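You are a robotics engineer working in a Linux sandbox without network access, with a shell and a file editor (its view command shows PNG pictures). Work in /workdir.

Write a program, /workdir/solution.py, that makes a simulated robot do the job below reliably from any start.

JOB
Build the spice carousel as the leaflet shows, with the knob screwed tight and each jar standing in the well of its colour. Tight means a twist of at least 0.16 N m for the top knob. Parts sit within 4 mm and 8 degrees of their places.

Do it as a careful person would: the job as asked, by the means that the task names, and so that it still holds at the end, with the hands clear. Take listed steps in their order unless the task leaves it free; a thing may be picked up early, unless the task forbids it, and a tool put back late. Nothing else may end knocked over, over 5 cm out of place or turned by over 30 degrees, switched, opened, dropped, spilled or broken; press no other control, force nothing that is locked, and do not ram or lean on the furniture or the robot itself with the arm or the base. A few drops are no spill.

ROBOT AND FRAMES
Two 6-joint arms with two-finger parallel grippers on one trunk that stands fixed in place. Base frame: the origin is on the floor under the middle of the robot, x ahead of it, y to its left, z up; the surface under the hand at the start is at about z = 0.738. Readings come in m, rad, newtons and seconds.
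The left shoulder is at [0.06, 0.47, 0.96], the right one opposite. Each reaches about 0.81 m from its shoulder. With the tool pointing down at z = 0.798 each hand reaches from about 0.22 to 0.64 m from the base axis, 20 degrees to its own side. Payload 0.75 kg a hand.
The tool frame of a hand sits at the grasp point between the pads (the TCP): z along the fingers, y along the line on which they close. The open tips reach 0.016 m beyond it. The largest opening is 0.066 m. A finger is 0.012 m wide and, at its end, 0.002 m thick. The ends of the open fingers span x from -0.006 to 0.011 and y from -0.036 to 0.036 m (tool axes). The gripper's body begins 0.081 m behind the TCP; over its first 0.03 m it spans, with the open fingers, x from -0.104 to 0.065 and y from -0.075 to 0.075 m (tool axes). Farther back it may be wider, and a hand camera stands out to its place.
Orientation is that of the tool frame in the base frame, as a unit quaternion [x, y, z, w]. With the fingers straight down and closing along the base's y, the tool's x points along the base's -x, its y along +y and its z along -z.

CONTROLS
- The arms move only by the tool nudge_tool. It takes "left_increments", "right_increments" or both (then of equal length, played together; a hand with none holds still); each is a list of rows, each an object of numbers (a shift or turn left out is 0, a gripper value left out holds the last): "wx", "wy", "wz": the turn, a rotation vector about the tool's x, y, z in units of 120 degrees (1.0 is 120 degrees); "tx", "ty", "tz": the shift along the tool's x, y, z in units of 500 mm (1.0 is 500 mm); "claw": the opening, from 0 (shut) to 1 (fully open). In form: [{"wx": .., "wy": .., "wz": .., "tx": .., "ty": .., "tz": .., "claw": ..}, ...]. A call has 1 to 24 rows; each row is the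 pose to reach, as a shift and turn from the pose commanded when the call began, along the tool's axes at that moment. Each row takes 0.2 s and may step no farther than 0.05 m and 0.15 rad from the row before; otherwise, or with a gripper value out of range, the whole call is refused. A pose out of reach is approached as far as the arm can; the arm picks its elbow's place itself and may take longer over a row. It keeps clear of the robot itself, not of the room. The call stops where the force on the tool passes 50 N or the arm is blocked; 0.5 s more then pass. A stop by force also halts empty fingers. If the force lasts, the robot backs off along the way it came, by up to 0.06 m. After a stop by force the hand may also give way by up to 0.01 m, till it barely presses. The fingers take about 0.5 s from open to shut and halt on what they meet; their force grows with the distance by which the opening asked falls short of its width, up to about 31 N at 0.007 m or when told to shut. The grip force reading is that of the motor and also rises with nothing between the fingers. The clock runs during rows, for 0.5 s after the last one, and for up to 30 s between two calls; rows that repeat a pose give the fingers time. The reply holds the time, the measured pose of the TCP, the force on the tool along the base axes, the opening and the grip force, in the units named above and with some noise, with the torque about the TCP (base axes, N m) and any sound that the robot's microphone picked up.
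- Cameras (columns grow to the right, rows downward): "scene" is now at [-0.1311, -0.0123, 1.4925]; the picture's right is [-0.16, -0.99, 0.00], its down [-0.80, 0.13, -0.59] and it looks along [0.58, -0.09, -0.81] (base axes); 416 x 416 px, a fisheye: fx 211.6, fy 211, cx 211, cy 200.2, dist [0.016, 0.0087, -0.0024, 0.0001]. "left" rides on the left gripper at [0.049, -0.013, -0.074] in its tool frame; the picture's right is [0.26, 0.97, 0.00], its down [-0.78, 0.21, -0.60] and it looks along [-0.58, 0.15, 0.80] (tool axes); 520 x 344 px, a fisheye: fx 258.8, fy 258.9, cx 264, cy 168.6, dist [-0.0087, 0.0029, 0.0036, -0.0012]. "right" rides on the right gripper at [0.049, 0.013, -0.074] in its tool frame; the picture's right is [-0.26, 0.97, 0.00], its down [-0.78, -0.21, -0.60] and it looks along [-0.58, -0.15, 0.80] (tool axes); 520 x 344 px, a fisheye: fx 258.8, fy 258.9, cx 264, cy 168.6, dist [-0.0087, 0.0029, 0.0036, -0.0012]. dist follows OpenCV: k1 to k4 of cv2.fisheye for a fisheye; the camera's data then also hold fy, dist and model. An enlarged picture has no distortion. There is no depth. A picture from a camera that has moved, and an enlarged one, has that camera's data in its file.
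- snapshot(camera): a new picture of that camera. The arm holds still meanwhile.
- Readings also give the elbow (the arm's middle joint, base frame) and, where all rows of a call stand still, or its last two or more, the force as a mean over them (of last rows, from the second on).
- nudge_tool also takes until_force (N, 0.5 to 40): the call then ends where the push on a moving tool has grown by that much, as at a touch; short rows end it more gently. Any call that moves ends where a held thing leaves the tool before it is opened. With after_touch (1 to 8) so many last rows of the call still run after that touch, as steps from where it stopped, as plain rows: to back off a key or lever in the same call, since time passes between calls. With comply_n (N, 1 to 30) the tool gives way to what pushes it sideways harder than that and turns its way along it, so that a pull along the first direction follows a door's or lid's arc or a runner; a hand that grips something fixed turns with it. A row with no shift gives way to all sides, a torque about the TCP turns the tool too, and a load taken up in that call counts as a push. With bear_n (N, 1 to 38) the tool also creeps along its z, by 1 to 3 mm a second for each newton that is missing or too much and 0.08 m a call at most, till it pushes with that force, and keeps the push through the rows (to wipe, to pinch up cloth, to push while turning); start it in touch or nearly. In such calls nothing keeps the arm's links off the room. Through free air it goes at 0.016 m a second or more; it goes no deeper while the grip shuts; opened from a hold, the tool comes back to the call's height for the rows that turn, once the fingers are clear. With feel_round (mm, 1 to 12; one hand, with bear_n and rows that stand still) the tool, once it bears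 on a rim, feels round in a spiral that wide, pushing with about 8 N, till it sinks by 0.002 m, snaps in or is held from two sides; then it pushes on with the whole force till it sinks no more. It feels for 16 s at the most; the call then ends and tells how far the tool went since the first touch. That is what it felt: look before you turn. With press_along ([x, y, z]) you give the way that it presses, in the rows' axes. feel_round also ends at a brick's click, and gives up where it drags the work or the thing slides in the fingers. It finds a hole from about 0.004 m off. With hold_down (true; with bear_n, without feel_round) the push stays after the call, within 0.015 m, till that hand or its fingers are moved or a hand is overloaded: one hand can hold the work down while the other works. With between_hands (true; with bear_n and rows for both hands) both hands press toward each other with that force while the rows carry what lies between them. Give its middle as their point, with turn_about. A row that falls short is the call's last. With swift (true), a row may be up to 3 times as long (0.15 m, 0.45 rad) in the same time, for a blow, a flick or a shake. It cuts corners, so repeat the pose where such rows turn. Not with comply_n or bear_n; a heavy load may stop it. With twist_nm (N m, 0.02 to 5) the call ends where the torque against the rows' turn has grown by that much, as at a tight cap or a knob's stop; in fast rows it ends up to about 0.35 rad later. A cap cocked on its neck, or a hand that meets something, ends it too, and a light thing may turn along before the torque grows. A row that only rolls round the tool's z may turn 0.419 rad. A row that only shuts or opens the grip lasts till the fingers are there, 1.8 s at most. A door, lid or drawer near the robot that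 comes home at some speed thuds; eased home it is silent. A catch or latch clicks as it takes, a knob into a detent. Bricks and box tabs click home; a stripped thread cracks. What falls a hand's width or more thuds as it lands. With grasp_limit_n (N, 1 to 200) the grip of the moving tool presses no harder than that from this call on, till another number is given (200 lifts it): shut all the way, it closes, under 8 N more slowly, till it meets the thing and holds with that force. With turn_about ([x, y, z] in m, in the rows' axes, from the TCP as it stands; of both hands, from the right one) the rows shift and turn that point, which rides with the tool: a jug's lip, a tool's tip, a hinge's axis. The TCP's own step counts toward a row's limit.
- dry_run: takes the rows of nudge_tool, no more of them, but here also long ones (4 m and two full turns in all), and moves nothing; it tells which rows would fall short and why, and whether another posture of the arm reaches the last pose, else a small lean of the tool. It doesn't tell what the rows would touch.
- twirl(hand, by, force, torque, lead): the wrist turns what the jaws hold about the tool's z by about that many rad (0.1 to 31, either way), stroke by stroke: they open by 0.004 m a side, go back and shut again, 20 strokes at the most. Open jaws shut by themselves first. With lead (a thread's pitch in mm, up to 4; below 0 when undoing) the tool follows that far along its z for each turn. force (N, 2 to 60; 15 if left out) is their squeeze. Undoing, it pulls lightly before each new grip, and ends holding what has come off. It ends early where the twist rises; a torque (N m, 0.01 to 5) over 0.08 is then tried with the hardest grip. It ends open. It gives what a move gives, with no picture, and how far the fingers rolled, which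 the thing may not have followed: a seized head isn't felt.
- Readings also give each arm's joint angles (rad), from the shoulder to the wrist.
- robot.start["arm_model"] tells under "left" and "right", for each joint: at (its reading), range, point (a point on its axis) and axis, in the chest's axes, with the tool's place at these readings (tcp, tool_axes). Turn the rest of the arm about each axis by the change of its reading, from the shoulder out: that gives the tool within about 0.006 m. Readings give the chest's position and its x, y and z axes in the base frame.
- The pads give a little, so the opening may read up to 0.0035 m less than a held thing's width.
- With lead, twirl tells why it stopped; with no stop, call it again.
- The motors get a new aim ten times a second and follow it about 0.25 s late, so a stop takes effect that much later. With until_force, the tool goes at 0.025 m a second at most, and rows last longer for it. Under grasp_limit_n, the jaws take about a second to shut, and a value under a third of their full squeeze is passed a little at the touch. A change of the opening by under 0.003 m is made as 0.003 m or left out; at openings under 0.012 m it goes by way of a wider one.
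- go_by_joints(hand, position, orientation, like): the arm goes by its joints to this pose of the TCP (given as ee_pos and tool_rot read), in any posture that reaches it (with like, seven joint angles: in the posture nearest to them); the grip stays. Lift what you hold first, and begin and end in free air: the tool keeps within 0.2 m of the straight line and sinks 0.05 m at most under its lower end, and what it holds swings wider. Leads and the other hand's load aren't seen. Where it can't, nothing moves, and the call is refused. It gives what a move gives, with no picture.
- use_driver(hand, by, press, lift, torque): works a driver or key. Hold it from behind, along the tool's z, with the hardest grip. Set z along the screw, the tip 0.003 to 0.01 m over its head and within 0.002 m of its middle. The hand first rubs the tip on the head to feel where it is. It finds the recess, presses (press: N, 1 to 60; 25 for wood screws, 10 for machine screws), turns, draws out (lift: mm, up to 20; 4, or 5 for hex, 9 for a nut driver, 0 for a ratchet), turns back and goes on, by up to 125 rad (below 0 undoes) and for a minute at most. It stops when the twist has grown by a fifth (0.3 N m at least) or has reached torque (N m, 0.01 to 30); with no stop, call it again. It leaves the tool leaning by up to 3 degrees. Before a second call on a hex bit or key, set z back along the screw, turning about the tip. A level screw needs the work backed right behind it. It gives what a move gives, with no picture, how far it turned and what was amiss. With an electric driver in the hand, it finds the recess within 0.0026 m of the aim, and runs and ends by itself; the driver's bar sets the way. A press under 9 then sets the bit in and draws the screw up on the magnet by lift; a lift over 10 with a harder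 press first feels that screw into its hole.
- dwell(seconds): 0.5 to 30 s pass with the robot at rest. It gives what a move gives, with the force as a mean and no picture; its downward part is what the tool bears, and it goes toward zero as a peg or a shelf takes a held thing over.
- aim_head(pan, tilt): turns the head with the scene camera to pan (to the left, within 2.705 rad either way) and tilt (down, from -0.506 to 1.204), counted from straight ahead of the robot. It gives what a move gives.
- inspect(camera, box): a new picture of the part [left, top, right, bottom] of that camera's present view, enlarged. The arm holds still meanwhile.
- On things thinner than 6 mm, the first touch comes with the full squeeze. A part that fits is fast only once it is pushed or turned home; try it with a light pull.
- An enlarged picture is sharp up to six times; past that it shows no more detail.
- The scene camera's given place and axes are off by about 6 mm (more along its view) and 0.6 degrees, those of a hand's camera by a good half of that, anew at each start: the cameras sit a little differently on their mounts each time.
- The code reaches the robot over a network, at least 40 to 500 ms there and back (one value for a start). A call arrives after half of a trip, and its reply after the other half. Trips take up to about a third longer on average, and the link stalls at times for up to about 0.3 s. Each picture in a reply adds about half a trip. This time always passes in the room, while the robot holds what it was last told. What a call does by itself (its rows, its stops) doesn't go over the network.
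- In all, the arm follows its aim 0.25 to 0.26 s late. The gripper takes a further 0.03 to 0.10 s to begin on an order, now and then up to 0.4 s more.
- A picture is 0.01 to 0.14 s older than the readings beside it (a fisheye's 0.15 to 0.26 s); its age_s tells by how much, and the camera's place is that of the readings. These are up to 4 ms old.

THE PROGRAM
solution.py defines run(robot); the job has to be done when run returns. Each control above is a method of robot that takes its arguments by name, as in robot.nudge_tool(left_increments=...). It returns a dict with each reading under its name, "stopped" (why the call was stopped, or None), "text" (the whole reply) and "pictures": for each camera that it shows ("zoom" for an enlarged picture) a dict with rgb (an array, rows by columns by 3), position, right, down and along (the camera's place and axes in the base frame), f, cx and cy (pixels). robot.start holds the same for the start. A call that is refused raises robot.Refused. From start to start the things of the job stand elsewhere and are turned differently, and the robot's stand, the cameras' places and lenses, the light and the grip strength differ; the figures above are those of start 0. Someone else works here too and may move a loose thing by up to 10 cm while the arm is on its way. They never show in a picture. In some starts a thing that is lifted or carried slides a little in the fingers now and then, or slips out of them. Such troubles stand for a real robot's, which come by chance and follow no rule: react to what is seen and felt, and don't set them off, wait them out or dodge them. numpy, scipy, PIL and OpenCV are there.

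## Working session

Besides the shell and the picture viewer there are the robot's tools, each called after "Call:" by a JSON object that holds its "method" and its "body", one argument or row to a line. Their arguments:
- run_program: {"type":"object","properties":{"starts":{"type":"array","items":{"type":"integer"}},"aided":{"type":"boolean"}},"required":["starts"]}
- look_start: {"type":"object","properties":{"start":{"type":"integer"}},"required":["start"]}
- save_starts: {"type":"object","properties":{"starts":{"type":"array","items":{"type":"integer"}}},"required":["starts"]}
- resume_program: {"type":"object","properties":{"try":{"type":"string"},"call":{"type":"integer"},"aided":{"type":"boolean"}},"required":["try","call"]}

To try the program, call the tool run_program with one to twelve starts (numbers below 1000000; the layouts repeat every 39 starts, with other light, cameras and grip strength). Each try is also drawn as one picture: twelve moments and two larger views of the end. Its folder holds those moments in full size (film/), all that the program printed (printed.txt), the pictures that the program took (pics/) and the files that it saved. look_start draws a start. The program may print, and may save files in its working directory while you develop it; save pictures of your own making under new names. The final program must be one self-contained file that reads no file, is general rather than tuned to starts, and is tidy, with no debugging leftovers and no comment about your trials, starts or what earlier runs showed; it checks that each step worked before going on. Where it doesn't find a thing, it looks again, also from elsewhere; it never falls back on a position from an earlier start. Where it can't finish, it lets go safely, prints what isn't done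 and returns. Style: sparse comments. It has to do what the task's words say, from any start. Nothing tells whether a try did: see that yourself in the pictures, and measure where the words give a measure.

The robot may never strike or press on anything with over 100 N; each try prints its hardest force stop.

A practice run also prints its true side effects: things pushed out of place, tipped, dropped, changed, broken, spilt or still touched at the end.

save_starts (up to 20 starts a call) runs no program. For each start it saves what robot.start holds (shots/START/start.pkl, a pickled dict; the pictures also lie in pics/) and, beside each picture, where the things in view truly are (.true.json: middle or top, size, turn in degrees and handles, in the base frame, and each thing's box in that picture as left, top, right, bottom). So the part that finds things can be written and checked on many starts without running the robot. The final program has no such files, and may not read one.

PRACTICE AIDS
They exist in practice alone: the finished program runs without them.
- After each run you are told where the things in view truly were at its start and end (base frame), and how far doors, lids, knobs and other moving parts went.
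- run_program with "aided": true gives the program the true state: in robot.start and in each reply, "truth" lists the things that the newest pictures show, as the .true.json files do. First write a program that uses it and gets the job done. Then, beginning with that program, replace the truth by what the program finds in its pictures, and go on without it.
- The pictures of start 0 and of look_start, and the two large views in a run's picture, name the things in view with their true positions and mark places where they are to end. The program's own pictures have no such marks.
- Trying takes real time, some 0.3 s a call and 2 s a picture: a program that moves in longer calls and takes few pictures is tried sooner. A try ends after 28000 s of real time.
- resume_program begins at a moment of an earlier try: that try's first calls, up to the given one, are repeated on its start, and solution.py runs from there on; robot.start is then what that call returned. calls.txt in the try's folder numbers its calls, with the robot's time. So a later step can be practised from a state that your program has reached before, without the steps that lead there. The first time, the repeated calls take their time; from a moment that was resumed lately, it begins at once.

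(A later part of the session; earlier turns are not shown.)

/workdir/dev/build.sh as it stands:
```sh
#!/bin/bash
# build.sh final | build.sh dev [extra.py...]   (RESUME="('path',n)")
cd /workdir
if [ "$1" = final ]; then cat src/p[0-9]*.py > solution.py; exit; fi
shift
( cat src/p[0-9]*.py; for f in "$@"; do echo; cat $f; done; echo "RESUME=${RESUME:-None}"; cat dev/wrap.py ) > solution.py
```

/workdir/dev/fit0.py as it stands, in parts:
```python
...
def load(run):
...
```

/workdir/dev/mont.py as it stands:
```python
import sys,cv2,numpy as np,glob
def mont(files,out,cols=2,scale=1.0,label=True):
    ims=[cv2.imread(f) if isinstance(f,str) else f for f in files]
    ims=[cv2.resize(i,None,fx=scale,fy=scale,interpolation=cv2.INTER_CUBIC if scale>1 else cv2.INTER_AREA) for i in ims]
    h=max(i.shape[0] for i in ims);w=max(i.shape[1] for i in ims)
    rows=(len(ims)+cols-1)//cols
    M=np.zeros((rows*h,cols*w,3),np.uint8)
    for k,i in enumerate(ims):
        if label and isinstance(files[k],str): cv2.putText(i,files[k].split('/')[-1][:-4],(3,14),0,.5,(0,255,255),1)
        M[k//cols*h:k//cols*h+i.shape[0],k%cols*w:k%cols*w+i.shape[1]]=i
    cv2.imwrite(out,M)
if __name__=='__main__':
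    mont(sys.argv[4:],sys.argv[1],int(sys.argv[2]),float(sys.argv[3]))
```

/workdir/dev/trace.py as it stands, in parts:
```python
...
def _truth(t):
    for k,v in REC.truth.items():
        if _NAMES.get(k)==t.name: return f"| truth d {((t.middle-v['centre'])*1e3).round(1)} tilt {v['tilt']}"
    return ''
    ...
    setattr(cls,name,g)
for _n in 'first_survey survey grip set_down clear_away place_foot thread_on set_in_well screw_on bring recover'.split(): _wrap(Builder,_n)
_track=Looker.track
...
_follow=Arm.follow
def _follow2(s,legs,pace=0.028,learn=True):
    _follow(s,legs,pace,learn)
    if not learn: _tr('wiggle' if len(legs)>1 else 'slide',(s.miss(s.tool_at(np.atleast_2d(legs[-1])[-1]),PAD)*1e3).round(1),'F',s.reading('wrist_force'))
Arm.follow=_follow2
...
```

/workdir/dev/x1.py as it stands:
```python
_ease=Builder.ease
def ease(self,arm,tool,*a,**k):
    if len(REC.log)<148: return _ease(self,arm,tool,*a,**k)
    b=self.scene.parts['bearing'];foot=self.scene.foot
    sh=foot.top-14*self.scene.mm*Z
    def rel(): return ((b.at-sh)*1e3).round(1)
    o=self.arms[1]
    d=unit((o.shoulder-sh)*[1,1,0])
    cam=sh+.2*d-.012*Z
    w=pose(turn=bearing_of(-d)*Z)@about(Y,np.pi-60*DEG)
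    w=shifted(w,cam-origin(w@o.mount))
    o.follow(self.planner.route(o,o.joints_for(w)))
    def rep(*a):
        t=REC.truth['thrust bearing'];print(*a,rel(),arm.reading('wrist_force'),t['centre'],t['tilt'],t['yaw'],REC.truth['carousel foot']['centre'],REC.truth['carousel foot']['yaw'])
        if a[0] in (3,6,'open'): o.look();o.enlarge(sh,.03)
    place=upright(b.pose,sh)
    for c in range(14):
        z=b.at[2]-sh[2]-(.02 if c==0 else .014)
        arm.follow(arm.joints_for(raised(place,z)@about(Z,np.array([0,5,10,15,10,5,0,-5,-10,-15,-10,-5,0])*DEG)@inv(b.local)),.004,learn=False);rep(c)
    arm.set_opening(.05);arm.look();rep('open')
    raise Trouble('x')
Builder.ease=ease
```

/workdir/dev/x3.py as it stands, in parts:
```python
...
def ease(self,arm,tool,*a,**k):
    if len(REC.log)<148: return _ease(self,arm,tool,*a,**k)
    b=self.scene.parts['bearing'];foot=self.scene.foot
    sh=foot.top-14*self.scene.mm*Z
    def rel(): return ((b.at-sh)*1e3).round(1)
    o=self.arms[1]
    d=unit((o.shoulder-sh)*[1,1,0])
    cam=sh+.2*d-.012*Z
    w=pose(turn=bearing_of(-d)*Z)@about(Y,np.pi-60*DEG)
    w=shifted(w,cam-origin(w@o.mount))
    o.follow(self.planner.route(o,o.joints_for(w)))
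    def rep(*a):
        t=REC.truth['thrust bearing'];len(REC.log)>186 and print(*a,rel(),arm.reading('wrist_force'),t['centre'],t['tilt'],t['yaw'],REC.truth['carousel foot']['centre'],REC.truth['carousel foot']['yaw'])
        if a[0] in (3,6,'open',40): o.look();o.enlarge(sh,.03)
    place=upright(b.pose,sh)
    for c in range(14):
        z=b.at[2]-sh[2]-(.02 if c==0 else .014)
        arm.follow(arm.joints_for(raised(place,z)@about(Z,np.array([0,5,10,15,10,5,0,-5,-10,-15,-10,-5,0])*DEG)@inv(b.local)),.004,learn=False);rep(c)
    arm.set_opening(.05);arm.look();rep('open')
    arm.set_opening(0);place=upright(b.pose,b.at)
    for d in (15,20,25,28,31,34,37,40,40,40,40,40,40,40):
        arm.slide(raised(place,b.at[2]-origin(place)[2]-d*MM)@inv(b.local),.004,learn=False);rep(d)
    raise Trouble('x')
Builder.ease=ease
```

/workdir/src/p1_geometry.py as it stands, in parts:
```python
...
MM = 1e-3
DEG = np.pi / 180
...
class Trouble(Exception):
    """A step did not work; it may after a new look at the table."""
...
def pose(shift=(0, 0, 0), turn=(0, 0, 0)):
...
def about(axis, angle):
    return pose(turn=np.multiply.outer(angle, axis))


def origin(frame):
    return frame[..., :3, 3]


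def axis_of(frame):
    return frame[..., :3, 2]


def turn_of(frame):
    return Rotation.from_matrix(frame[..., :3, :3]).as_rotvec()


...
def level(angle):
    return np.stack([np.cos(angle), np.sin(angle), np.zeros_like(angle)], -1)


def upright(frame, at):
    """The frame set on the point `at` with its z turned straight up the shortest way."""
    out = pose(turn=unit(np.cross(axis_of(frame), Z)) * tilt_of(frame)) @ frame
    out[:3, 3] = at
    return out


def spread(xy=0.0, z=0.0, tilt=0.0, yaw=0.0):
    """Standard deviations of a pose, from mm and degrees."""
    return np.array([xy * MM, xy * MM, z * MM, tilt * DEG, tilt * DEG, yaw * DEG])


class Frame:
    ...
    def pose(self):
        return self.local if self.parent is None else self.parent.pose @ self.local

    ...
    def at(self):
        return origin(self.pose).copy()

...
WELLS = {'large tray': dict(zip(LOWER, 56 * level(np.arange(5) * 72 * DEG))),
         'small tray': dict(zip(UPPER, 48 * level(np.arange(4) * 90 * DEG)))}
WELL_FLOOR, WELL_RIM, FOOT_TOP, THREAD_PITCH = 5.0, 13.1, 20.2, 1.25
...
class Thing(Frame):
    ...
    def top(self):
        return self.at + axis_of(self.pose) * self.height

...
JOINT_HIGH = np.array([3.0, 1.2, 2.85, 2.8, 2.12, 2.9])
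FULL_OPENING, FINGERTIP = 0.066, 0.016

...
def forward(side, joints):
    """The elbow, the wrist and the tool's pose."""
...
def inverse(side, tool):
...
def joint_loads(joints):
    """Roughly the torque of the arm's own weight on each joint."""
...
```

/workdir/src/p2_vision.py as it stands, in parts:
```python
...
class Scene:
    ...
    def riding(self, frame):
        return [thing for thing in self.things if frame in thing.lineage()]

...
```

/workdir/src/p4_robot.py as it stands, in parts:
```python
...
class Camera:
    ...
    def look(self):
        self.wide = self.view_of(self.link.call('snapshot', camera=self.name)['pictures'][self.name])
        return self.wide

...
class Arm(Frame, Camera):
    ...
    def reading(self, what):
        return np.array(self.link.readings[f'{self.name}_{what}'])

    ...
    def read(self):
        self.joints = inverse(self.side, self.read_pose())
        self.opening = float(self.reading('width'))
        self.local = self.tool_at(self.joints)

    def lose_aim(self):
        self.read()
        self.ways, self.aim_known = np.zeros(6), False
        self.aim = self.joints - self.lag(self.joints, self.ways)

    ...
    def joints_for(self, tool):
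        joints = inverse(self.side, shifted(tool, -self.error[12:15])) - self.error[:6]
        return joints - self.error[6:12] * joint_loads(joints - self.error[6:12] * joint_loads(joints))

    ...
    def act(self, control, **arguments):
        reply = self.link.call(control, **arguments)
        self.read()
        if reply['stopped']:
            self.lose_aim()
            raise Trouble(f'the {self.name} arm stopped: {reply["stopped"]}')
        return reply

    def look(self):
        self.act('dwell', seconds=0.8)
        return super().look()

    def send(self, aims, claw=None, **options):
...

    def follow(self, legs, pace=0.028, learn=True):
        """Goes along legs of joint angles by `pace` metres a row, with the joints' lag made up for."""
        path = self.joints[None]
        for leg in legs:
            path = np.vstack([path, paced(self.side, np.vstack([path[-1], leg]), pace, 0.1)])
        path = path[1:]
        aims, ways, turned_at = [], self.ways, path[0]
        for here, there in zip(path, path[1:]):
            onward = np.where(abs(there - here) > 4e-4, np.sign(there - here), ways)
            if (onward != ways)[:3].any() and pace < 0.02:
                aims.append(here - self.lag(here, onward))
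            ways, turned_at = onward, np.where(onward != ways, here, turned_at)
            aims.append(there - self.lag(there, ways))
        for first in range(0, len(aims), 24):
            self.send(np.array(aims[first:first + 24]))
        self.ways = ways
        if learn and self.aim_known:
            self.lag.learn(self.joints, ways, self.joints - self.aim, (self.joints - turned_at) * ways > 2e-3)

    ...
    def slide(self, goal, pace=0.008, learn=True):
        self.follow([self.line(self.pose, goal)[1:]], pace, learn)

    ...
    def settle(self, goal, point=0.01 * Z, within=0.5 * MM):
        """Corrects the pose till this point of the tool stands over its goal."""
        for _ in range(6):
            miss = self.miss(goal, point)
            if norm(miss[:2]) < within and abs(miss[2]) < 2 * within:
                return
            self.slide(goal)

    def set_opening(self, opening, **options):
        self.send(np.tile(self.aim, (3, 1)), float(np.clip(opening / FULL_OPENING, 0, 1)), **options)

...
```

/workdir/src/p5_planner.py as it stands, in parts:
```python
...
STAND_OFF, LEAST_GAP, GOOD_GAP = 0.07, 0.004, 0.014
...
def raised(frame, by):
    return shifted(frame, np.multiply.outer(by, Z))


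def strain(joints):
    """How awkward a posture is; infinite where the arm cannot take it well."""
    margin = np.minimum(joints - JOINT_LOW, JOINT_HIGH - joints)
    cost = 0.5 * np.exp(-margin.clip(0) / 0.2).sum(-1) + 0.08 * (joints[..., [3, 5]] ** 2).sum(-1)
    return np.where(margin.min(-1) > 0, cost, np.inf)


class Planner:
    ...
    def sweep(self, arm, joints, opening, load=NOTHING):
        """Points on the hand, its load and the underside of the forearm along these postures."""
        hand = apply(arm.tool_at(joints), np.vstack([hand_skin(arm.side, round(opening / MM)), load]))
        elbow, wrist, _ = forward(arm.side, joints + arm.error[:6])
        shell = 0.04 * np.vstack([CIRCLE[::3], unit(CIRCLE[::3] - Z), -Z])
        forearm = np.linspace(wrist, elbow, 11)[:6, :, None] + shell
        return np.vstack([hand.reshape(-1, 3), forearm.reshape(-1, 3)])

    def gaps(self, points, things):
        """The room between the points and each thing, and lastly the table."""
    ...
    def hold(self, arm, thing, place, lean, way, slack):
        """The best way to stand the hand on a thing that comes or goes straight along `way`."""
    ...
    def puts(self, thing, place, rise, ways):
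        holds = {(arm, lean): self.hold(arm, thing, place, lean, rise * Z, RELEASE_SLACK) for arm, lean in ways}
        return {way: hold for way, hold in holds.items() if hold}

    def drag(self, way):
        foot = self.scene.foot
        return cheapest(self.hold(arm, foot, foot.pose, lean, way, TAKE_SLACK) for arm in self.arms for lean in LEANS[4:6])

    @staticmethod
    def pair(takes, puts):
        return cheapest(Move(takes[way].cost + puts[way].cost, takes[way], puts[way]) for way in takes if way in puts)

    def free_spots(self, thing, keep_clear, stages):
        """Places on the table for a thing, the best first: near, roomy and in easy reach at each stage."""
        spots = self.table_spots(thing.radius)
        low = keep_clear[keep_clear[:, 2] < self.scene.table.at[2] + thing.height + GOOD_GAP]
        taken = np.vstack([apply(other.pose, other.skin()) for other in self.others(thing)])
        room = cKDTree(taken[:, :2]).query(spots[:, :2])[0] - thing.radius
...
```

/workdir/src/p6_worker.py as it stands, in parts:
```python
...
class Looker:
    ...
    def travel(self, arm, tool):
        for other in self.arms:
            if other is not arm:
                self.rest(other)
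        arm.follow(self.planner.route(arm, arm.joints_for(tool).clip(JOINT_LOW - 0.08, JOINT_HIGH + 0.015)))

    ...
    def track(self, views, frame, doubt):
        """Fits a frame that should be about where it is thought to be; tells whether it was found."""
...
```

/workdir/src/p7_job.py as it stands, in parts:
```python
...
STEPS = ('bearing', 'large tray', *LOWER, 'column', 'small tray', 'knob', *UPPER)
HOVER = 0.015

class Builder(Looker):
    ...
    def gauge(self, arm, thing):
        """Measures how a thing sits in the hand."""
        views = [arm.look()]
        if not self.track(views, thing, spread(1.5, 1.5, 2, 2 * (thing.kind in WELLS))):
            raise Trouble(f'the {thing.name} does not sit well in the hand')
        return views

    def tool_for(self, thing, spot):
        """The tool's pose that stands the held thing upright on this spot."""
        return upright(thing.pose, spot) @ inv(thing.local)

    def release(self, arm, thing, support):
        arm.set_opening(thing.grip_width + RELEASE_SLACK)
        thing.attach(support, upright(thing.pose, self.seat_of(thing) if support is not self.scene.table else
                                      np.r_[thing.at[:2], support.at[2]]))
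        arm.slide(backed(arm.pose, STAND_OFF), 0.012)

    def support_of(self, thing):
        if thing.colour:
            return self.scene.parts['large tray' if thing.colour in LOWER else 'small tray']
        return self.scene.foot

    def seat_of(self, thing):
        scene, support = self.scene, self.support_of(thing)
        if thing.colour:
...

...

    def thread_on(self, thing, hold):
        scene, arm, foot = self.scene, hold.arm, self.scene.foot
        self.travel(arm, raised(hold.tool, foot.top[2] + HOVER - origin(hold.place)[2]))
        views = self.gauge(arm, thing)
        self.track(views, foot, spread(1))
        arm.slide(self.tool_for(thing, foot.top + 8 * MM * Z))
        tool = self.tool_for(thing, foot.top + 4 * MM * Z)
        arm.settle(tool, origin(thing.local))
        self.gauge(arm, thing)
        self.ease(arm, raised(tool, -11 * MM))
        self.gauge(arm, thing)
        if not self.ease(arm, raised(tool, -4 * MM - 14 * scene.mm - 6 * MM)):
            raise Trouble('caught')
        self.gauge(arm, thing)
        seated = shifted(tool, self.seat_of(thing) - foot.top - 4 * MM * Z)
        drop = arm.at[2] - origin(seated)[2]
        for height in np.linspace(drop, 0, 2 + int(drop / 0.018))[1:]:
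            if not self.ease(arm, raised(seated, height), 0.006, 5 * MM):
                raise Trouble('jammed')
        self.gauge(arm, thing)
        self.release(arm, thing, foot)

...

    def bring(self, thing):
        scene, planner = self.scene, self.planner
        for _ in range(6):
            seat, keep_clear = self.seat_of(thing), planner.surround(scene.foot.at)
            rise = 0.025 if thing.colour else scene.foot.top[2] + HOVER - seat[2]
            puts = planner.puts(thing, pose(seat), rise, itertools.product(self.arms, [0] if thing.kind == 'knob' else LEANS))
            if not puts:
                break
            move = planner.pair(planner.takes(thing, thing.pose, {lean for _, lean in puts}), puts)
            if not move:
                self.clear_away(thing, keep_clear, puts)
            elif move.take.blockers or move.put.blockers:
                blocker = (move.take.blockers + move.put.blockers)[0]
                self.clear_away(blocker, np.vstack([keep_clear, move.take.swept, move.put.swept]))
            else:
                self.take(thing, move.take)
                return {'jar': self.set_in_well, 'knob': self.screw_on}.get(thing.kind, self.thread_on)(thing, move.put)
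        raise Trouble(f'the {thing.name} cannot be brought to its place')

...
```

Call:
{"method": "resume_program", "body": {
  "try": "021_start1",
  "call": 190,
  "aided": true
}}

```text
start 1: the program ran to its end; ended at 555 s after 36 calls; force stops 0; side effects: carousel bearing is still touched; picture: runs/025_start1/film.png
truly, at the start (base frame, m): carousel foot middle [0.429, 0.017, 0.846], turned -89.0 degrees; thrust bearing middle [0.356, -0.128, 0.749], turned -5.0 degrees; wooden column middle [0.454, -0.15, 0.774], turned 131.0 degrees; paprika jar middle [0.427, 0.228, 0.776], turned 166.0 degrees; turmeric jar middle [0.301, -0.367, 0.776], turned 144.0 degrees; oregano jar middle [0.332, 0.442, 0.776], turned -11.0 degrees; cumin jar middle [0.269, -0.161, 0.776], turned 26.0 degrees; ginger jar middle [0.566, -0.121, 0.776], turned 147.0 degrees; large carousel tray middle [0.601, 0.416, 0.76], turned -118.0 degrees; cayenne jar middle [0.315, 0.009, 0.776], turned -104.0 degrees; sumac jar middle [0.538, 0.126, 0.776], turned -13.0 degrees; cloves jar middle [0.564, 0.231, 0.776], turned 66.0 degrees; nutmeg jar middle [0.322, 0.373, 0.776], turned -107.0 degrees; small carousel tray middle [0.463, -0.267, 0.781], turned 83.0 degrees; top knob middle [0.347, 0.21, 0.754], turned -124.0 degrees; leaflet middle [0.746, -0.028, 0.877], turned -91.0 degrees
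truly, at the end (base frame, m): carousel foot middle [0.335, 0.01, 0.848], turned -69.0 degrees; thrust bearing middle [0.336, 0.008, 0.91], turned -96.0 degrees; wooden column middle [0.454, -0.15, 0.774], turned 131.0 degrees; paprika jar middle [0.427, 0.228, 0.776], turned 166.0 degrees; turmeric jar middle [0.301, -0.367, 0.776], turned 144.0 degrees; oregano jar middle [0.332, 0.442, 0.776], turned -11.0 degrees; cumin jar middle [0.269, -0.161, 0.776], turned 26.0 degrees; ginger jar middle [0.566, -0.121, 0.776], turned 147.0 degrees; large carousel tray middle [0.601, 0.416, 0.76], turned -118.0 degrees; cayenne jar middle [0.301, -0.257, 0.776], turned -123.0 degrees; sumac jar middle [0.538, 0.126, 0.776], turned -13.0 degrees; cloves jar middle [0.564, 0.231, 0.776], turned 66.0 degrees; nutmeg jar middle [0.322, 0.373, 0.776], turned -107.0 degrees; small carousel tray middle [0.463, -0.267, 0.781], turned 83.0 degrees; top knob middle [0.347, 0.21, 0.754], turned -124.0 degrees; leaflet middle [0.746, -0.028, 0.877], turned -91.0 degrees
open [  7.6   2.  -24.9] [-2.2  1.8  0.1] [0.334, 0.013, 0.914] 3 -97.0 [0.334, 0.013, 0.846] -70.0
15 [  8.8   0.4 -24.5] [-8.2 11.6 15.3] [0.335, 0.012, 0.914] 2 -96.0 [0.335, 0.012, 0.847] -70.0
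20 [  8.4   0.8 -24.9] [-3.9  7.7 20.4] [0.334, 0.012, 0.914] 2 -96.0 [0.335, 0.013, 0.847] -70.0
25 [  8.3   0.6 -24.9] [-5.6 11.3 24.8] [0.334, 0.012, 0.914] 2 -96.0 [0.335, 0.013, 0.847] -70.0
28 [  8.5   0.5 -25.2] [-10.5  15.1  26.3] [0.334, 0.012, 0.914] 2 -96.0 [0.334, 0.013, 0.846] -70.0
31 [  9.3  -0.8 -24.8] [-13.   17.2  28.5] [0.335, 0.011, 0.914] 3 -96.0 [0.335, 0.012, 0.847] -70.0
34 [  9.7  -2.2 -24.3] [-7.3 12.  29.8] [0.336, 0.009, 0.915] 3 -96.0 [0.335, 0.011, 0.848] -69.0
37 [  9.4  -1.8 -24.7] [-9.9 15.4 31. ] [0.336, 0.01, 0.914] 3 -96.0 [0.335, 0.011, 0.847] -69.0
40 [ 10.2  -3.  -24.9] [-13.4  17.7  33.3] [0.336, 0.009, 0.914] 4 -96.0 [0.335, 0.01, 0.848] -69.0
40 [ 10.3  -3.6 -25.4] [-1.9  8.4 33.7] [0.336, 0.008, 0.914] 4 -96.0 [0.336, 0.01, 0.848] -69.0
40 [ 10.1  -3.5 -26.3] [-10.4  14.8  33.2] [0.336, 0.008, 0.913] 4 -96.0 [0.335, 0.01, 0.848] -69.0
40 [  9.8  -2.6 -26.9] [-13.8  18.2  32.7] [0.336, 0.009, 0.912] 4 -96.0 [0.335, 0.01, 0.847] -69.0
40 [ 10.3  -3.8 -28.2] [-13.3  18.4  31.8] [0.336, 0.008, 0.911] 3 -96.0 [0.336, 0.01, 0.848] -69.0
40 [ 10.6  -4.1 -28.8] [-6.2 11.5 33.7] [0.337, 0.008, 0.91] 4 -96.0 [0.336, 0.009, 0.848] -69.0
40 [ 10.2  -3.6 -29.2] [-12.3  17.4  32.3] [0.336, 0.008, 0.91] 3 -96.0 [0.335, 0.01, 0.848] -69.0
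[('build', 1457), ('bring', 1450), ('thread_on', 1384), ('ease', 1539)] Trouble('x')
calls 226 cpu 31
```

```bash
cd /workdir && cat > dev/t14.py <<'E'
exec(open('/workdir/dev/load.py').read())
def jac(side,q):
    T=forward(side,q)[2];M=forward(side,q+1e-6*np.eye(6))[2]
    return np.hstack([origin(M)-origin(T),turn_of(M@inv(T))]).T/1e-6
for run in sys.argv[1:]:
  st,log=pickle.load(open(f'/workdir/runs/{run}/log.pkl','rb'))
  for name,side in (('left',-1),('right',1)):
    aim=None;A=[];B=[]
    for n,k,r in log:
        if isinstance(r,str): continue
        if n=='go_by_joints' and k['hand']==name: aim=pose(k['position'],Rotation.from_quat(k['orientation']).as_rotvec())
        if n=='nudge_tool' and name+'_increments' in k and aim is not None:
            w=k[name+'_increments'][-1];aim=aim@pose([w[c]*.5 for c in('tx','ty','tz')],[w[c]*120*DEG for c in('wx','wy','wz')])
            q=inverse(side,pose(r[name+'_ee_pos'],Rotation.from_quat(r[name+'_tool_rot']).as_rotvec()))
            A.append(np.c_[q-inverse(side,aim),np.ones(6),joint_loads(q)]);B.append(jac(side,q).T@np.r_[r[name+'_wrist_force'],r[name+'_torque']])
    A=np.array(A);B=np.array(B);print(run,name,len(A))
    for j in range(6):
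        c=np.linalg.lstsq(A[:,j],B[:,j],rcond=None)[0];print('  ',j,c,'res',(A[:,j]@c-B[:,j]).std().round(2),'std',B[:,j].std().round(2))
E
python3 dev/t14.py 025_start1 024_start0 024_start2
```

```text
025_start1 left 74
   0 [43.5 -0.1  0. ] res 1.1 std 1.14
   1 [192.71  -1.25  -0.41] res 2.09 std 5.47
   2 [196.3   -6.83   1.6 ] res 1.54 std 2.58
   3 [49.92  0.01 -1.62] res 0.39 std 1.02
   4 [94.43  0.29 -2.15] res 1.98 std 2.25
   5 [7.47 0.   0.  ] res 0.05 std 0.09
025_start1 right 43
   0 [88.91 -0.15  0.  ] res 0.81 std 0.97
   1 [67.2  -0.7   0.01] res 0.93 std 1.27
   2 [191.42  -1.62   0.25] res 1.54 std 1.99
   3 [11.85  0.04 -0.26] res 0.2 std 0.2
   4 [5.73 0.24 2.94] res 1.43 std 1.49
   5 [-1.41 -0.03  0.  ] res 0.05 std 0.05
024_start0 left 45
   0 [-25.83  -0.09   0.  ] res 0.57 std 0.58
   1 [54.37  0.62 -0.2 ] res 1.21 std 1.44
   2 [156.1    2.84  -1.34] res 1.6 std 2.01
   3 [ 7.72  0.01 -0.21] res 0.2 std 0.21
   4 [59.79 -0.12  0.88] res 1.42 std 1.46
   5 [0.33 0.   0.  ] res 0.05 std 0.05
024_start0 right 73
   0 [70.83 -0.17  0.  ] res 0.83 std 1.07
   1 [167.09  -1.42  -0.16] res 2.09 std 3.75
   2 [186.74   2.09  -1.21] res 1.28 std 2.15
   3 [55.37  0.07 -1.24] res 0.33 std 0.75
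   4 [86.85  0.34 -1.44] res 1.47 std 1.68
   5 [5.34 0.   0.  ] res 0.05 std 0.06
024_start2 left 81
   0 [77.4  -0.15  0.  ] res 0.65 std 1.33
   1 [163.86   0.05  -0.39] res 2.14 std 3.65
   2 [202.4   -0.51  -0.38] res 1.18 std 2.32
   3 [65.81  0.06 -1.07] res 0.33 std 0.76
   4 [54.93  0.36 -2.45] res 1.29 std 1.38
   5 [ 3.18 -0.01  0.  ] res 0.06 std 0.06
024_start2 right 42
   0 [-6.82 -0.2   0.  ] res 0.54 std 0.54
   1 [34.05 -0.55  0.07] res 0.69 std 0.83
   2 [203.94  -6.19   1.6 ] res 1.14 std 1.95
   3 [16.65  0.03 -0.32] res 0.22 std 0.24
   4 [58.04  0.06  2.86] res 1.39 std 1.46
   5 [-0.64  0.01  0.  ] res 0.05 std 0.05
```

```bash
cd /workdir && cat >> dev/t14.py <<'E'
    if len(A)>60:
      for a,b in list(zip(A,B))[-15::2]: print((a[:,0]*1e3).round(0),b.round(1))
E
python3 dev/t14.py 025_start1 024_start0 024_start2 | grep -v res
```

```text
025_start1 left 74
[-15.  19.  -9.   3.   7. -15.] [-0.1  0.5 -0.3  0.1 -0.3  0. ]
[ -4. -22.  -8.  17.  19.   8.] [-0.2 -9.9 -3.7  2.   2.4  0.1]
[ -7. -36.  -6.  27.  25.  11.] [  0.8 -12.5  -2.9   2.1   4.7   0.1]
[ -7. -45. -10.  36.  24.  10.] [  0.3 -14.5  -5.1   2.9   4.    0.1]
[ -8. -51. -14.  40.  31.  11.] [  1.3 -16.1  -4.2   3.1   5.7   0.2]
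[ -6. -52. -12.  39.  26.   9.] [  0.8 -16.2  -5.2   3.3   4.8   0.1]
[ -7. -50. -11.  44.  26.  10.] [  1.2 -15.3  -3.6   2.7   5.6   0.1]
[ -8. -52. -10.  43.  27.  11.] [  0.9 -15.7  -4.1   2.9   5.3   0.1]
025_start1 right 43
024_start0 left 45
024_start0 right 73
[ 2.  4. -0. 20.  4. -6.] [ 0.4 -1.4 -0.9 -0.2  0.1 -0. ]
[-2.  7. 13. 13. -1. -1.] [-1.2  0.5  2.3  0.8  1.6  0. ]
[-2. 33.  3.  9.  1. -1.] [ 1.6  1.2 -2.  -0.2 -2.4  0. ]
[10. -3.  9.  4. -0. -2.] [-0.4 -2.2  0.  -0.1  1.1  0. ]
[ 15. -21.  -3. -16.  19. -11.] [ 0.9 -9.  -3.  -1.7  2.8 -0.1]
[ 16. -27.  -5. -23.  20. -11.] [ 1.2 -9.7 -3.1 -2.   3.  -0.1]
[ 19. -39.  -3. -34.  23. -11.] [  0.2 -11.9  -3.2  -2.4   4.3  -0.1]
[ 20. -47.  -4. -42.  28. -10.] [  0.3 -14.   -4.   -2.9   4.8  -0.2]
024_start2 left 81
[-2. -1. 26.  8. -8.  7.] [-1.2 -0.1  2.1  0.6  1.6  0. ]
[-2. 32.  6.  8. -2.  3.] [ 0.6  1.1 -1.6 -0.3 -1.7  0. ]
[-1. 37.  0.  6.  4.  7.] [ 1.8  0.9 -2.2 -0.3 -2.2  0. ]
[ 1. -2.  6. -2.  4. -2.] [-0.6 -3.4 -0.6 -0.6  1.3 -0. ]
[  9. -16. -10. -20.  20. -10.] [ 0.9 -9.5 -4.3 -2.1  1.7 -0.1]
[ 10. -25.  -9. -23.  23.  -3.] [  0.7 -10.4  -4.2  -2.1   2.3  -0.1]
[ 10. -37. -12. -28.  21.  -9.] [ -0.1 -12.3  -4.6  -2.6   3.1  -0.1]
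[ 10. -44.  -7. -33.  19.  -8.] [  0.7 -13.4  -5.5  -2.7   2.9  -0.1]
024_start2 right 42
```

```bash
cd /workdir && python3 - <<'E'
s=open('src/p4_robot.py').read()
s=s.replace("def follow(self, legs, pace=0.028, learn=True):","def follow(self, legs, pace=0.028, learn=True, press=0.0):")
s=s.replace("""        for first in range(0, len(aims), 24):
            self.send(np.array(aims[first:first + 24]))""","""        aims = np.array(aims) - press * yield_per_newton(self.side, np.array(aims))
        for first in range(0, len(aims), 24):
            self.send(aims[first:first + 24])""")
open('src/p4_robot.py','w').write(s)
s=open('src/p1_geometry.py').read()
s=s.replace("FULL_OPENING, FINGERTIP","JOINT_STIFFNESS = np.array([60, 200, 160, 75, 150, 10])\nFULL_OPENING, FINGERTIP")
s+='''def yield_per_newton(side, joints):
    """How far each joint gives way to a push on the fingers from below."""
    tools = forward(side, joints[..., None, :] + 1e-6 * np.eye(7, 6))[2]
    heights = (origin(tools) + 0.01 * axis_of(tools))[..., 2]
    return (heights[..., :6] - heights[..., 6:]) / 1e-6 / JOINT_STIFFNESS


'''
open('src/p1_geometry.py','w').write(s)
s=open('dev/trace.py').read()
s=s.replace("def _follow2(s,legs,pace=0.028,learn=True):\n    _follow(s,legs,pace,learn)","def _follow2(s,legs,pace=0.028,learn=True,**k):\n    _follow(s,legs,pace,learn,**k)")
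open('dev/trace.py','w').write(s)
s=open('dev/x1.py').read()
s=s.replace("print(*a,rel()","len(REC.log)>186 and print(*a,rel()")
s=s.replace("    raise Trouble('x')","""    arm.set_opening(0);place=upright(b.pose,b.at);rate=0
    for F in [8,12]+[16]*4+[20]*14:
        z=b.at[2]
        if z-self.seat_of(b)[2]<.001: break
        ang=np.array([0,1,2,3,4,3,2,1,0,-1,-2,-3,-4,-3,-2,-1,0])*6*DEG
        zs=np.maximum(z-np.linspace(0,rate,len(ang)),self.seat_of(b)[2])-origin(place)[2]
        arm.follow([arm.joints_for(raised(place,zs)@about(Z,ang)@inv(b.local))],.021,learn=False,press=F);rep(F)
        rate=z-b.at[2]
    raise Trouble('x')""")
open('dev/x3.py','w').write(s)
E
RESUME="('/workdir/runs/021_start1/log.pkl',190)" dev/build.sh dev dev/trace.py dev/x3.py
```

```text
(no output)
```

Call:
{"method": "resume_program", "body": {
  "try": "021_start1",
  "call": 190,
  "aided": true
}}

```text
start 1: the program ran to its end; ended at 564 s after 14 calls; force stops 0; side effects: carousel foot is still touched; carousel bearing is still touched; picture: runs/026_start1/film.png
truly, at the start (base frame, m): carousel foot middle [0.429, 0.017, 0.846], turned -89.0 degrees; thrust bearing middle [0.356, -0.128, 0.749], turned -5.0 degrees; wooden column middle [0.454, -0.15, 0.774], turned 131.0 degrees; paprika jar middle [0.427, 0.228, 0.776], turned 166.0 degrees; turmeric jar middle [0.301, -0.367, 0.776], turned 144.0 degrees; oregano jar middle [0.332, 0.442, 0.776], turned -11.0 degrees; cumin jar middle [0.269, -0.161, 0.776], turned 26.0 degrees; ginger jar middle [0.566, -0.121, 0.776], turned 147.0 degrees; large carousel tray middle [0.601, 0.416, 0.76], turned -118.0 degrees; cayenne jar middle [0.315, 0.009, 0.776], turned -104.0 degrees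; sumac jar middle [0.538, 0.126, 0.776], turned -13.0 degrees; cloves jar middle [0.564, 0.231, 0.776], turned 66.0 degrees; nutmeg jar middle [0.322, 0.373, 0.776], turned -107.0 degrees; small carousel tray middle [0.463, -0.267, 0.781], turned 83.0 degrees; top knob middle [0.347, 0.21, 0.754], turned -124.0 degrees; leaflet middle [0.746, -0.028, 0.877], turned -91.0 degrees
truly, at the end (base frame, m): carousel foot middle [0.336, 0.018, 0.846], turned -64.0 degrees; thrust bearing middle [0.336, 0.018, 0.77], turned -99.0 degrees; wooden column middle [0.454, -0.15, 0.774], turned 131.0 degrees; paprika jar middle [0.427, 0.228, 0.776], turned 166.0 degrees; turmeric jar middle [0.301, -0.367, 0.776], turned 144.0 degrees; oregano jar middle [0.332, 0.442, 0.776], turned -11.0 degrees; cumin jar middle [0.269, -0.161, 0.776], turned 26.0 degrees; ginger jar middle [0.566, -0.121, 0.776], turned 147.0 degrees; large carousel tray middle [0.601, 0.416, 0.76], turned -118.0 degrees; cayenne jar middle [0.301, -0.257, 0.776], turned -123.0 degrees; sumac jar middle [0.538, 0.126, 0.776], turned -13.0 degrees; cloves jar middle [0.564, 0.231, 0.776], turned 66.0 degrees; nutmeg jar middle [0.322, 0.373, 0.776], turned -107.0 degrees; small carousel tray middle [0.463, -0.267, 0.781], turned 83.0 degrees; top knob middle [0.347, 0.21, 0.754], turned -124.0 degrees; leaflet middle [0.746, -0.028, 0.877], turned -91.0 degrees
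open [  7.6   2.  -24.9] [-2.2  1.8  0.1] [0.334, 0.013, 0.914] 3 -97.0 [0.334, 0.013, 0.846] -70.0
8 [  9.7   7.  -27.7] [10.4 -7.1  5.8] [0.336, 0.018, 0.911] 2 -97.0 [0.336, 0.018, 0.846] -64.0
12 [  9.6   6.7 -33. ] [ 8.6 -5.7 11.1] [0.336, 0.018, 0.906] 1 -97.0 [0.336, 0.018, 0.846] -64.0
16 [  9.7   7.2 -40.7] [ 9.  -6.  14.6] [0.336, 0.018, 0.898] 2 -97.0 [0.336, 0.018, 0.846] -64.0
16 [  9.7   7.1 -49.4] [ 8.3 -7.2 16.1] [0.336, 0.018, 0.89] 2 -97.0 [0.336, 0.018, 0.846] -64.0
16 [  9.6   7.2 -58.3] [ 8.1 -6.4 17.5] [0.336, 0.018, 0.881] 2 -97.0 [0.336, 0.018, 0.846] -64.0
16 [  9.7   6.9 -67.1] [ 7.2 -4.7 16.3] [0.336, 0.018, 0.872] 1 -97.0 [0.336, 0.018, 0.846] -64.0
20 [  9.5   7.1 -80.5] [  9.6 -10.   16.1] [0.336, 0.018, 0.859] 2 -97.0 [0.336, 0.018, 0.846] -64.0
20 [  9.3   7.  -96.3] [ 9.3 -8.8 19.2] [0.336, 0.018, 0.843] 2 -97.0 [0.336, 0.018, 0.846] -64.0
20 [   9.5    7.1 -112.3] [ 8.3 -6.6 20.5] [0.336, 0.018, 0.827] 1 -97.0 [0.336, 0.018, 0.846] -64.0
20 [   9.5    7.2 -128.7] [ 7.9 -8.  19. ] [0.336, 0.018, 0.812] 1 -98.0 [0.336, 0.018, 0.846] -64.0
20 [   9.3    7.2 -144.9] [ 7.1 -6.  18.9] [0.336, 0.018, 0.796] 1 -98.0 [0.336, 0.018, 0.846] -64.0
20 [   9.1    7.3 -161.9] [ 7.5 -5.1 18.2] [0.336, 0.018, 0.78] 1 -99.0 [0.336, 0.018, 0.846] -64.0
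20 [   9.9    7.7 -171.1] [ 7.8 -5.4 17.8] [0.336, 0.018, 0.77] 1 -99.0 [0.336, 0.018, 0.846] -64.0
[('build', 1466), ('bring', 1459), ('thread_on', 1393), ('ease', 1553)] Trouble('x')
calls 204 cpu 32
```

```bash
cd /workdir
python3 - <<'E'
s=open('src/p7_job.py').read()
a=s.index("    def thread_on(");b=s.index("    def bring(")
s=s[:a]+'''    def insert(self, thing, hold, mouth, depth):
        """Lowers the held thing by `depth` past the height `mouth`, trying aside while it lands on a rim."""
        arm, support = hold.arm, self.support_of(thing)
        self.travel(arm, raised(hold.tool, mouth + HOVER - origin(hold.place)[2]))
        for count in range(14):
            views = self.gauge(arm, thing)
            self.track(views, support, spread(1, yaw=3 * (support.kind in WELLS)))
            aside = 0.9 * MM * np.sqrt(max(count - 1, 0)) * level(count * 137.5 * DEG)
            tool = self.tool_for(thing, np.r_[self.seat_of(thing)[:2], mouth] + aside)
            arm.slide(raised(tool, 8 * MM))
            arm.settle(raised(tool, 4 * MM), origin(thing.local))
            arm.slide(raised(tool, -depth), 0.003, learn=False)
            if thing.at[2] < mouth - 0.45 * depth:
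                return
            arm.slide(raised(tool, HOVER))
        raise Trouble(f'the {thing.name} does not go into its place')

    def work_down(self, arm, thing):
        """Slides the held thing down the rod; where it sticks, presses on it and twists it to and fro."""
        place, seat = upright(thing.pose, thing.at * [1, 1, 0]), self.seat_of(thing)[2]
        press, step, stalls = 0.0, STROKE, 0
        while thing.at[2] > seat + MM and stalls < 4:
            start = thing.at[2]
            end = max(start - step, seat - 2 * MM)
            turns = self.planner.twist(arm, thing, raised(place, max(end - STROKE, seat))) if press else np.zeros(3)
            tools = raised(place, np.linspace(start, end, len(turns))) @ about(Z, turns) @ inv(thing.local)
            arm.follow([arm.joints_for(tools)[1:]], 0.021 if press else 0.006, learn=False, press=press)
            gain = start - thing.at[2]
            stalls = (stalls + 1) * (gain < MM)
            press = np.clip(press + (4 if gain < 0.7 * STROKE else -6), 0, HARDEST_PRESS)
            step = np.clip(gain, 0, STROKE) if press else STROKE

    def thread_on(self, thing, hold):
        arm, foot = hold.arm, self.scene.foot
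        self.insert(thing, hold, foot.top[2], 8 * MM)
        self.work_down(arm, thing)
        self.gauge(arm, thing)
        self.release(arm, thing, foot)
        self.track([arm.look()], foot, spread(4))

    def set_in_well(self, jar, hold):
        arm, tray = hold.arm, self.support_of(jar)
        self.insert(jar, hold, tray.at[2] + WELL_RIM * self.scene.mm, 9 * MM)
        self.release(arm, jar, tray)
        self.track([arm.look()], tray, spread(1, yaw=3))

    def screw_on(self, knob, hold):
        scene, arm, foot = self.scene, hold.arm, self.scene.foot
        self.insert(knob, hold, foot.top[2] + 4 * MM, 7 * MM)
        self.gauge(arm, knob)
        for _ in range(4):
            print(arm.act('twirl', hand=arm.name, by=25, force=15, torque=0.25, lead=THREAD_PITCH * scene.foot.scale)['text'][-400:])
            arm.look()
        arm.lose_aim()
        self.release(arm, knob, foot)

'''+s[b:]
s=s.replace("HOVER = 0.015","HOVER, STROKE, HARDEST_PRESS = 0.015, 0.018, 17.0")
open('src/p7_job.py','w').write(s)
s=open('src/p5_planner.py').read()
s=s.replace('''    @staticmethod
    def pair(''','''    def twist(self, arm, thing, place):
        """Angles that turn the held thing to and fro at this place, as far as the hand has room."""
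        limits = []
        for turns in np.outer([1, -1], np.arange(4, 29, 4) * DEG):
            joints = arm.joints_for(place @ about(Z, turns) @ inv(thing.local))
            others = [other for other in self.others(arm) if other is not self.scene.foot]
            fits = [np.isfinite(strain(one)) and self.gaps(self.sweep(arm, one[None], arm.opening), others).min() > LEAST_GAP
                    for one in joints[1:]]
            limits.append(turns[(fits + [False]).index(False)])
        return np.interp(np.arange(17), [0, 4, 12, 16], [0, *limits, 0])

    @staticmethod
    def pair(''')
open('src/p5_planner.py','w').write(s)
s=open('dev/trace.py').read()
s=s.replace("thread_on set_in_well","thread_on work_down set_in_well").replace("'F',s.reading('wrist_force'))","'F',s.reading('wrist_force'),k.get('press',''),*[f'h {(t.at[2]-B.scene.table.at[2])*1e3:.1f} '+_truth(t) for t in B.scene.riding(s)[:1]])")
s+='''_init=Builder.__init__
def _init2(s,r):
    global B
    B=s;_init(s,r)
Builder.__init__=_init2
'''
open('dev/trace.py','w').write(s)
E
dev/build.sh dev dev/trace.py
```

```text
(no output)
```

Call:
{"method": "run_program", "body": {
  "starts": [1,0],
  "aided": true
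}}

```text
start 1: the program ran to its end; ended at 249 s after 109 calls; force stops 0; side effects: carousel foot is still touched; picture: runs/027_start1/film.png
truly, at the start (base frame, m): carousel foot middle [0.429, 0.017, 0.846], turned -89.0 degrees; thrust bearing middle [0.356, -0.128, 0.749], turned -5.0 degrees; wooden column middle [0.454, -0.15, 0.774], turned 131.0 degrees; paprika jar middle [0.427, 0.228, 0.776], turned 166.0 degrees; turmeric jar middle [0.301, -0.367, 0.776], turned 144.0 degrees; oregano jar middle [0.332, 0.442, 0.776], turned -11.0 degrees; cumin jar middle [0.269, -0.161, 0.776], turned 26.0 degrees; ginger jar middle [0.566, -0.121, 0.776], turned 147.0 degrees; large carousel tray middle [0.601, 0.416, 0.76], turned -118.0 degrees; cayenne jar middle [0.315, 0.009, 0.776], turned -104.0 degrees; sumac jar middle [0.538, 0.126, 0.776], turned -13.0 degrees; cloves jar middle [0.564, 0.231, 0.776], turned 66.0 degrees; nutmeg jar middle [0.322, 0.373, 0.776], turned -107.0 degrees; small carousel tray middle [0.463, -0.267, 0.781], turned 83.0 degrees; top knob middle [0.347, 0.21, 0.754], turned -124.0 degrees; leaflet middle [0.746, -0.028, 0.877], turned -91.0 degrees
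truly, at the end (base frame, m): carousel foot middle [0.474, -0.027, 0.846], turned -83.0 degrees; thrust bearing middle [0.356, -0.128, 0.749], turned -5.0 degrees; wooden column middle [0.454, -0.15, 0.774], turned 131.0 degrees; paprika jar middle [0.427, 0.228, 0.776], turned 166.0 degrees; turmeric jar middle [0.301, -0.367, 0.776], turned 144.0 degrees; oregano jar middle [0.332, 0.442, 0.776], turned -11.0 degrees; cumin jar middle [0.269, -0.161, 0.776], turned 26.0 degrees; large carousel tray middle [0.601, 0.416, 0.76], turned -118.0 degrees; cayenne jar middle [0.298, -0.258, 0.776], turned -124.0 degrees; sumac jar middle [0.538, 0.126, 0.776], turned -13.0 degrees; cloves jar middle [0.564, 0.231, 0.776], turned 66.0 degrees; nutmeg jar middle [0.322, 0.373, 0.776], turned -107.0 degrees; small carousel tray middle [0.463, -0.267, 0.781], turned 83.0 degrees; top knob middle [0.347, 0.21, 0.754], turned -124.0 degrees; leaflet middle [0.746, -0.028, 0.877], turned -91.0 degrees
[('build', 1470), ('place_foot', 1386), ('grip', 1309), ('locate', 1301)] Trouble('the foot is no longer where it was')
calls 109 cpu 27

start 0: the program ran to its end; ended at 561 s after 235 calls; force stops 0; side effects: carousel large is still touched; picture: runs/027_start0/film.png
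truly, at the start (base frame, m): carousel foot middle [0.467, -0.098, 0.85], turned -1.0 degrees; thrust bearing middle [0.664, -0.144, 0.743], turned -122.0 degrees; wooden column middle [0.458, -0.339, 0.77], turned 70.0 degrees; paprika jar middle [0.287, 0.285, 0.773], turned -64.0 degrees; turmeric jar middle [0.366, -0.416, 0.773], turned -15.0 degrees; oregano jar middle [0.454, 0.275, 0.773], turned 34.0 degrees; cumin jar middle [0.438, -0.263, 0.773], turned 155.0 degrees; ginger jar middle [0.325, -0.12, 0.773], turned 64.0 degrees; large carousel tray middle [0.471, 0.108, 0.756], turned -84.0 degrees; cayenne jar middle [0.518, -0.293, 0.773], turned -88.0 degrees; sumac jar middle [0.59, -0.031, 0.773], turned 81.0 degrees; cloves jar middle [0.299, -0.026, 0.773], turned 138.0 degrees; nutmeg jar middle [0.308, 0.138, 0.773], turned -50.0 degrees; small carousel tray middle [0.536, -0.483, 0.778], turned 25.0 degrees; top knob middle [0.318, -0.233, 0.749], turned 163.0 degrees
truly, at the end (base frame, m): carousel foot middle [0.344, -0.05, 0.85], turned -10.0 degrees; thrust bearing middle [0.344, -0.05, 0.764], turned -131.0 degrees; wooden column middle [0.458, -0.339, 0.77], turned 70.0 degrees; paprika jar middle [0.287, 0.285, 0.773], turned -64.0 degrees; turmeric jar middle [0.366, -0.416, 0.773], turned -15.0 degrees; oregano jar middle [0.454, 0.275, 0.773], turned 34.0 degrees; cumin jar middle [0.438, -0.263, 0.773], turned 155.0 degrees; ginger jar middle [0.625, -0.258, 0.773], turned 35.0 degrees; large carousel tray middle [0.471, 0.107, 0.78], turned -84.0 degrees; cayenne jar middle [0.518, -0.293, 0.773], turned -88.0 degrees; sumac jar middle [0.59, -0.031, 0.773], turned 81.0 degrees; cloves jar middle [0.647, 0.139, 0.773],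 turned 168.0 degrees; nutmeg jar middle [0.308, 0.138, 0.773], turned -50.0 degrees; small carousel tray middle [0.536, -0.483, 0.778], turned 25.0 degrees; top knob middle [0.318, -0.233, 0.749], turned 163.0 degrees; leaflet middle [0.831, -0.128, 0.871], turned -91.0 degrees
[('build', 1472), ('bring', 1464), ('take', 1321), ('gauge', 1327)] Trouble('the large tray does not sit well in the hand')
calls 235 cpu 33
```

```bash
cd /workdir && tail -5 runs/027_start1/trace.txt | cut -c1-170; sed -n '/thread_on/,$p' runs/027_start0/trace.txt | cut -c1-170; python3 dev/mont.py dev/m.png 3 1 $(ls runs/027_start1/pics/*.png | tail -2) $(ls runs/027_start0/pics/*.png | tail -1)
```

```text
101     track orange jar in right by right ok m 0.94 sh 0.8 moved [0.4 0.  0.2] [ 0.2 -0.2 -0. ] tilt 0.8 h 25.8 | truth d [-7.8 -1.2  0.1] tilt 0
103     slide [ 0.6  0.  -0.1] F [1.  2.  3.4]  h 0.1 | truth d [-7.7 -1.   0.5] tilt 1
105   grip foot right lean 49 at [0.422, 0.016, 0.746] cost 0.7
109    track foot in table by right LOST m 0.05 sh 0.8 moved [0. 0. 0.] [-0.  0. -0.] tilt 0.0 h 0.0 | truth d [-52.4  43.    1.3] tilt 0
109    TROUBLE the foot is no longer where it was
180   thread_on bearing right lean 49 at [0.351, -0.052, 0.757] cost 1.9
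184    track bearing in right by right ok m 0.85 sh 0.8 moved [ 0.1 -0.4 -0.2] [ 0.   0.3 -0. ] tilt 1.2 h 236.1 | truth d [ 2.6 -1.1 -0.7] tilt 1
184    track foot in table by right ok m 0.80 sh 0.1 moved [0.9 1.5 0. ] [-0.  0. -0.] tilt 0.0 h 0.0 | truth d [ 4.9 -0.7 -2.7] tilt 0
189    settle 4 [-0.5 -0.1 -0.4]
190    slide [0.9 1.  0.7] F [-1.6 -1.   2.7]  h 213.6 | truth d [ 3.  -0.7 -1.2] tilt 1
190    work_down right bearing
191     slide [  0.5  -1.8 -12.3] F [-4.6 -3.2 15.5] 0.0 h 207.9 | truth d [ 2.6 -0.9 -0.9] tilt 2
192     slide [ 2.1 -0.5 -2.4] F [1.7 9.7 4. ] 4.0 h 204.6 | truth d [ 2.  -1.1 -0.2] tilt 1
193     slide [ 2.5 -0.7  0.8] F [ 4.4 11.7  6.7] 8.0 h 200.5 | truth d [ 2.5 -1.  -0.3] tilt 1
194     slide [ 4.2 -0.7  2. ] F [ 3.1 11.8 10.7] 12.0 h 194.5 | truth d [ 1.8 -1.  -0.3] tilt 1
195     slide [ 4.9 -0.4  3.6] F [ 3.8 12.9 12.2] 16.0 h 184.9 | truth d [ 2.1 -0.3 -0.9] tilt 1
196     slide [ 5.  -0.6  1.9] F [ 2.2 10.2 16.1] 17.0 h 173.4 | truth d [ 2.  -0.2 -0.3] tilt 1
197     slide [ 5.1 -0.6  1.1] F [ 1.4  9.9 16.3] 17.0 h 160.8 | truth d [ 1.9 -0.1 -0.9] tilt 1
198     slide [ 5.3 -0.7  0.4] F [ 2.4  8.6 16.9] 17.0 h 147.9 | truth d [ 1.7 -0.1 -0.9] tilt 1
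199     slide [ 5.  -1.1 -5.1] F [-0.4  6.8 12.6] 11.0 h 140.0 | truth d [ 2.1 -0.5 -0.8] tilt 1
200     slide [ 5.5 -0.8  1.6] F [ 2.2 10.5 11.8] 15.0 h 130.5 | truth d [ 1.5  0.1 -1.3] tilt 1
201     slide [ 5.6 -1.1  1.8] F [ 3.1 10.6 14.7] 17.0 h 119.2 | truth d [ 1.3  0.4 -0.6] tilt 1
202     slide [ 5.5 -1.1  1. ] F [ 1.2  9.8 15.1] 17.0 h 106.9 | truth d [ 1.5  0.3 -0.8] tilt 1
203     slide [ 5.7 -1.4  0.4] F [ 1.7  9.7 15.4] 17.0 h 94.3 | truth d [ 1.3  0.7 -0.5] tilt 1
204     slide [ 5.4 -1.7 -4.1] F [-2.5  4.9 11.7] 11.0 h 85.7 | truth d [ 1.6  0.  -1. ] tilt 1
205     slide [ 5.8 -1.4  0.9] F [ 0.5  8.6 12.6] 15.0 h 76.2 | truth d [ 1.2  0.6 -0.5] tilt 1
206     slide [ 6.2 -1.2  2. ] F [ 2.1 10.6 12.4] 17.0 h 64.7 | truth d [ 0.8  0.5 -1. ] tilt 1
207     slide [ 6.4 -1.7  0.7] F [ 1.1  8.6 13. ] 17.0 h 52.6 | truth d [ 0.6  1.  -1.2] tilt 1
208     slide [ 6.5 -1.7  0.4] F [ 1.7 10.1 12.8] 17.0 h 39.9 | truth d [ 0.4  1.  -0.8] tilt 1
209     slide [ 6.  -2.5 -3.7] F [-3.2  4.2 12.6] 11.0 h 31.0 | truth d [ 1.   0.9 -0.7] tilt 1
210     slide [ 7.1 -1.6  0.4] F [ 0.4  8.9 11.7] 15.0 h 21.6 | truth d [-0.2  0.9 -1.1] tilt 1
212    track bearing in right by right ok m 0.74 sh 0.7 moved [1.  0.4 1. ] [-0.4 -1.1  0. ] tilt 0.9 h 22.7 | truth d [ 0.8  1.4 -0.1] tilt 1
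216    track foot in table by right ok m 0.68 sh 1.6 moved [-4.1  1.   0. ] [ 0. -0. -0.] tilt 0.0 h 0.0 | truth d [ 3.8  0.3 -2.7] tilt 0
216  bring large tray
216   grip large tray left lean 49 at [0.474, 0.105, 0.736] cost 0.7
223    track large tray in table by left ok m 0.66 sh 0.7 moved [ 1.  -0.7  0. ] [ 0.  -0.  -0.2] tilt 0.0 h 0.0 | truth d [ 4.4 -3.3 -2.4] tilt 0
226    track large tray in table by left ok m 0.50 sh 0.7 moved [0.3 0.4 0. ] [-0.   0.   0.1] tilt 0.0 h 0.0 | truth d [ 4.7 -2.9 -2.4] tilt 0
231    settle 4 [ 0.3  0.2 -0.2]
232    shut 0.0278 31.1
235   track large tray in left by left LOST m 0.30 sh 0.6 moved [0. 0. 0.] [-0. -0.  0.] tilt 0.1 h 24.9 | truth d [ 4.9 -2.9 -1.4] tilt 0
235   TROUBLE the large tray does not sit well in the hand
```

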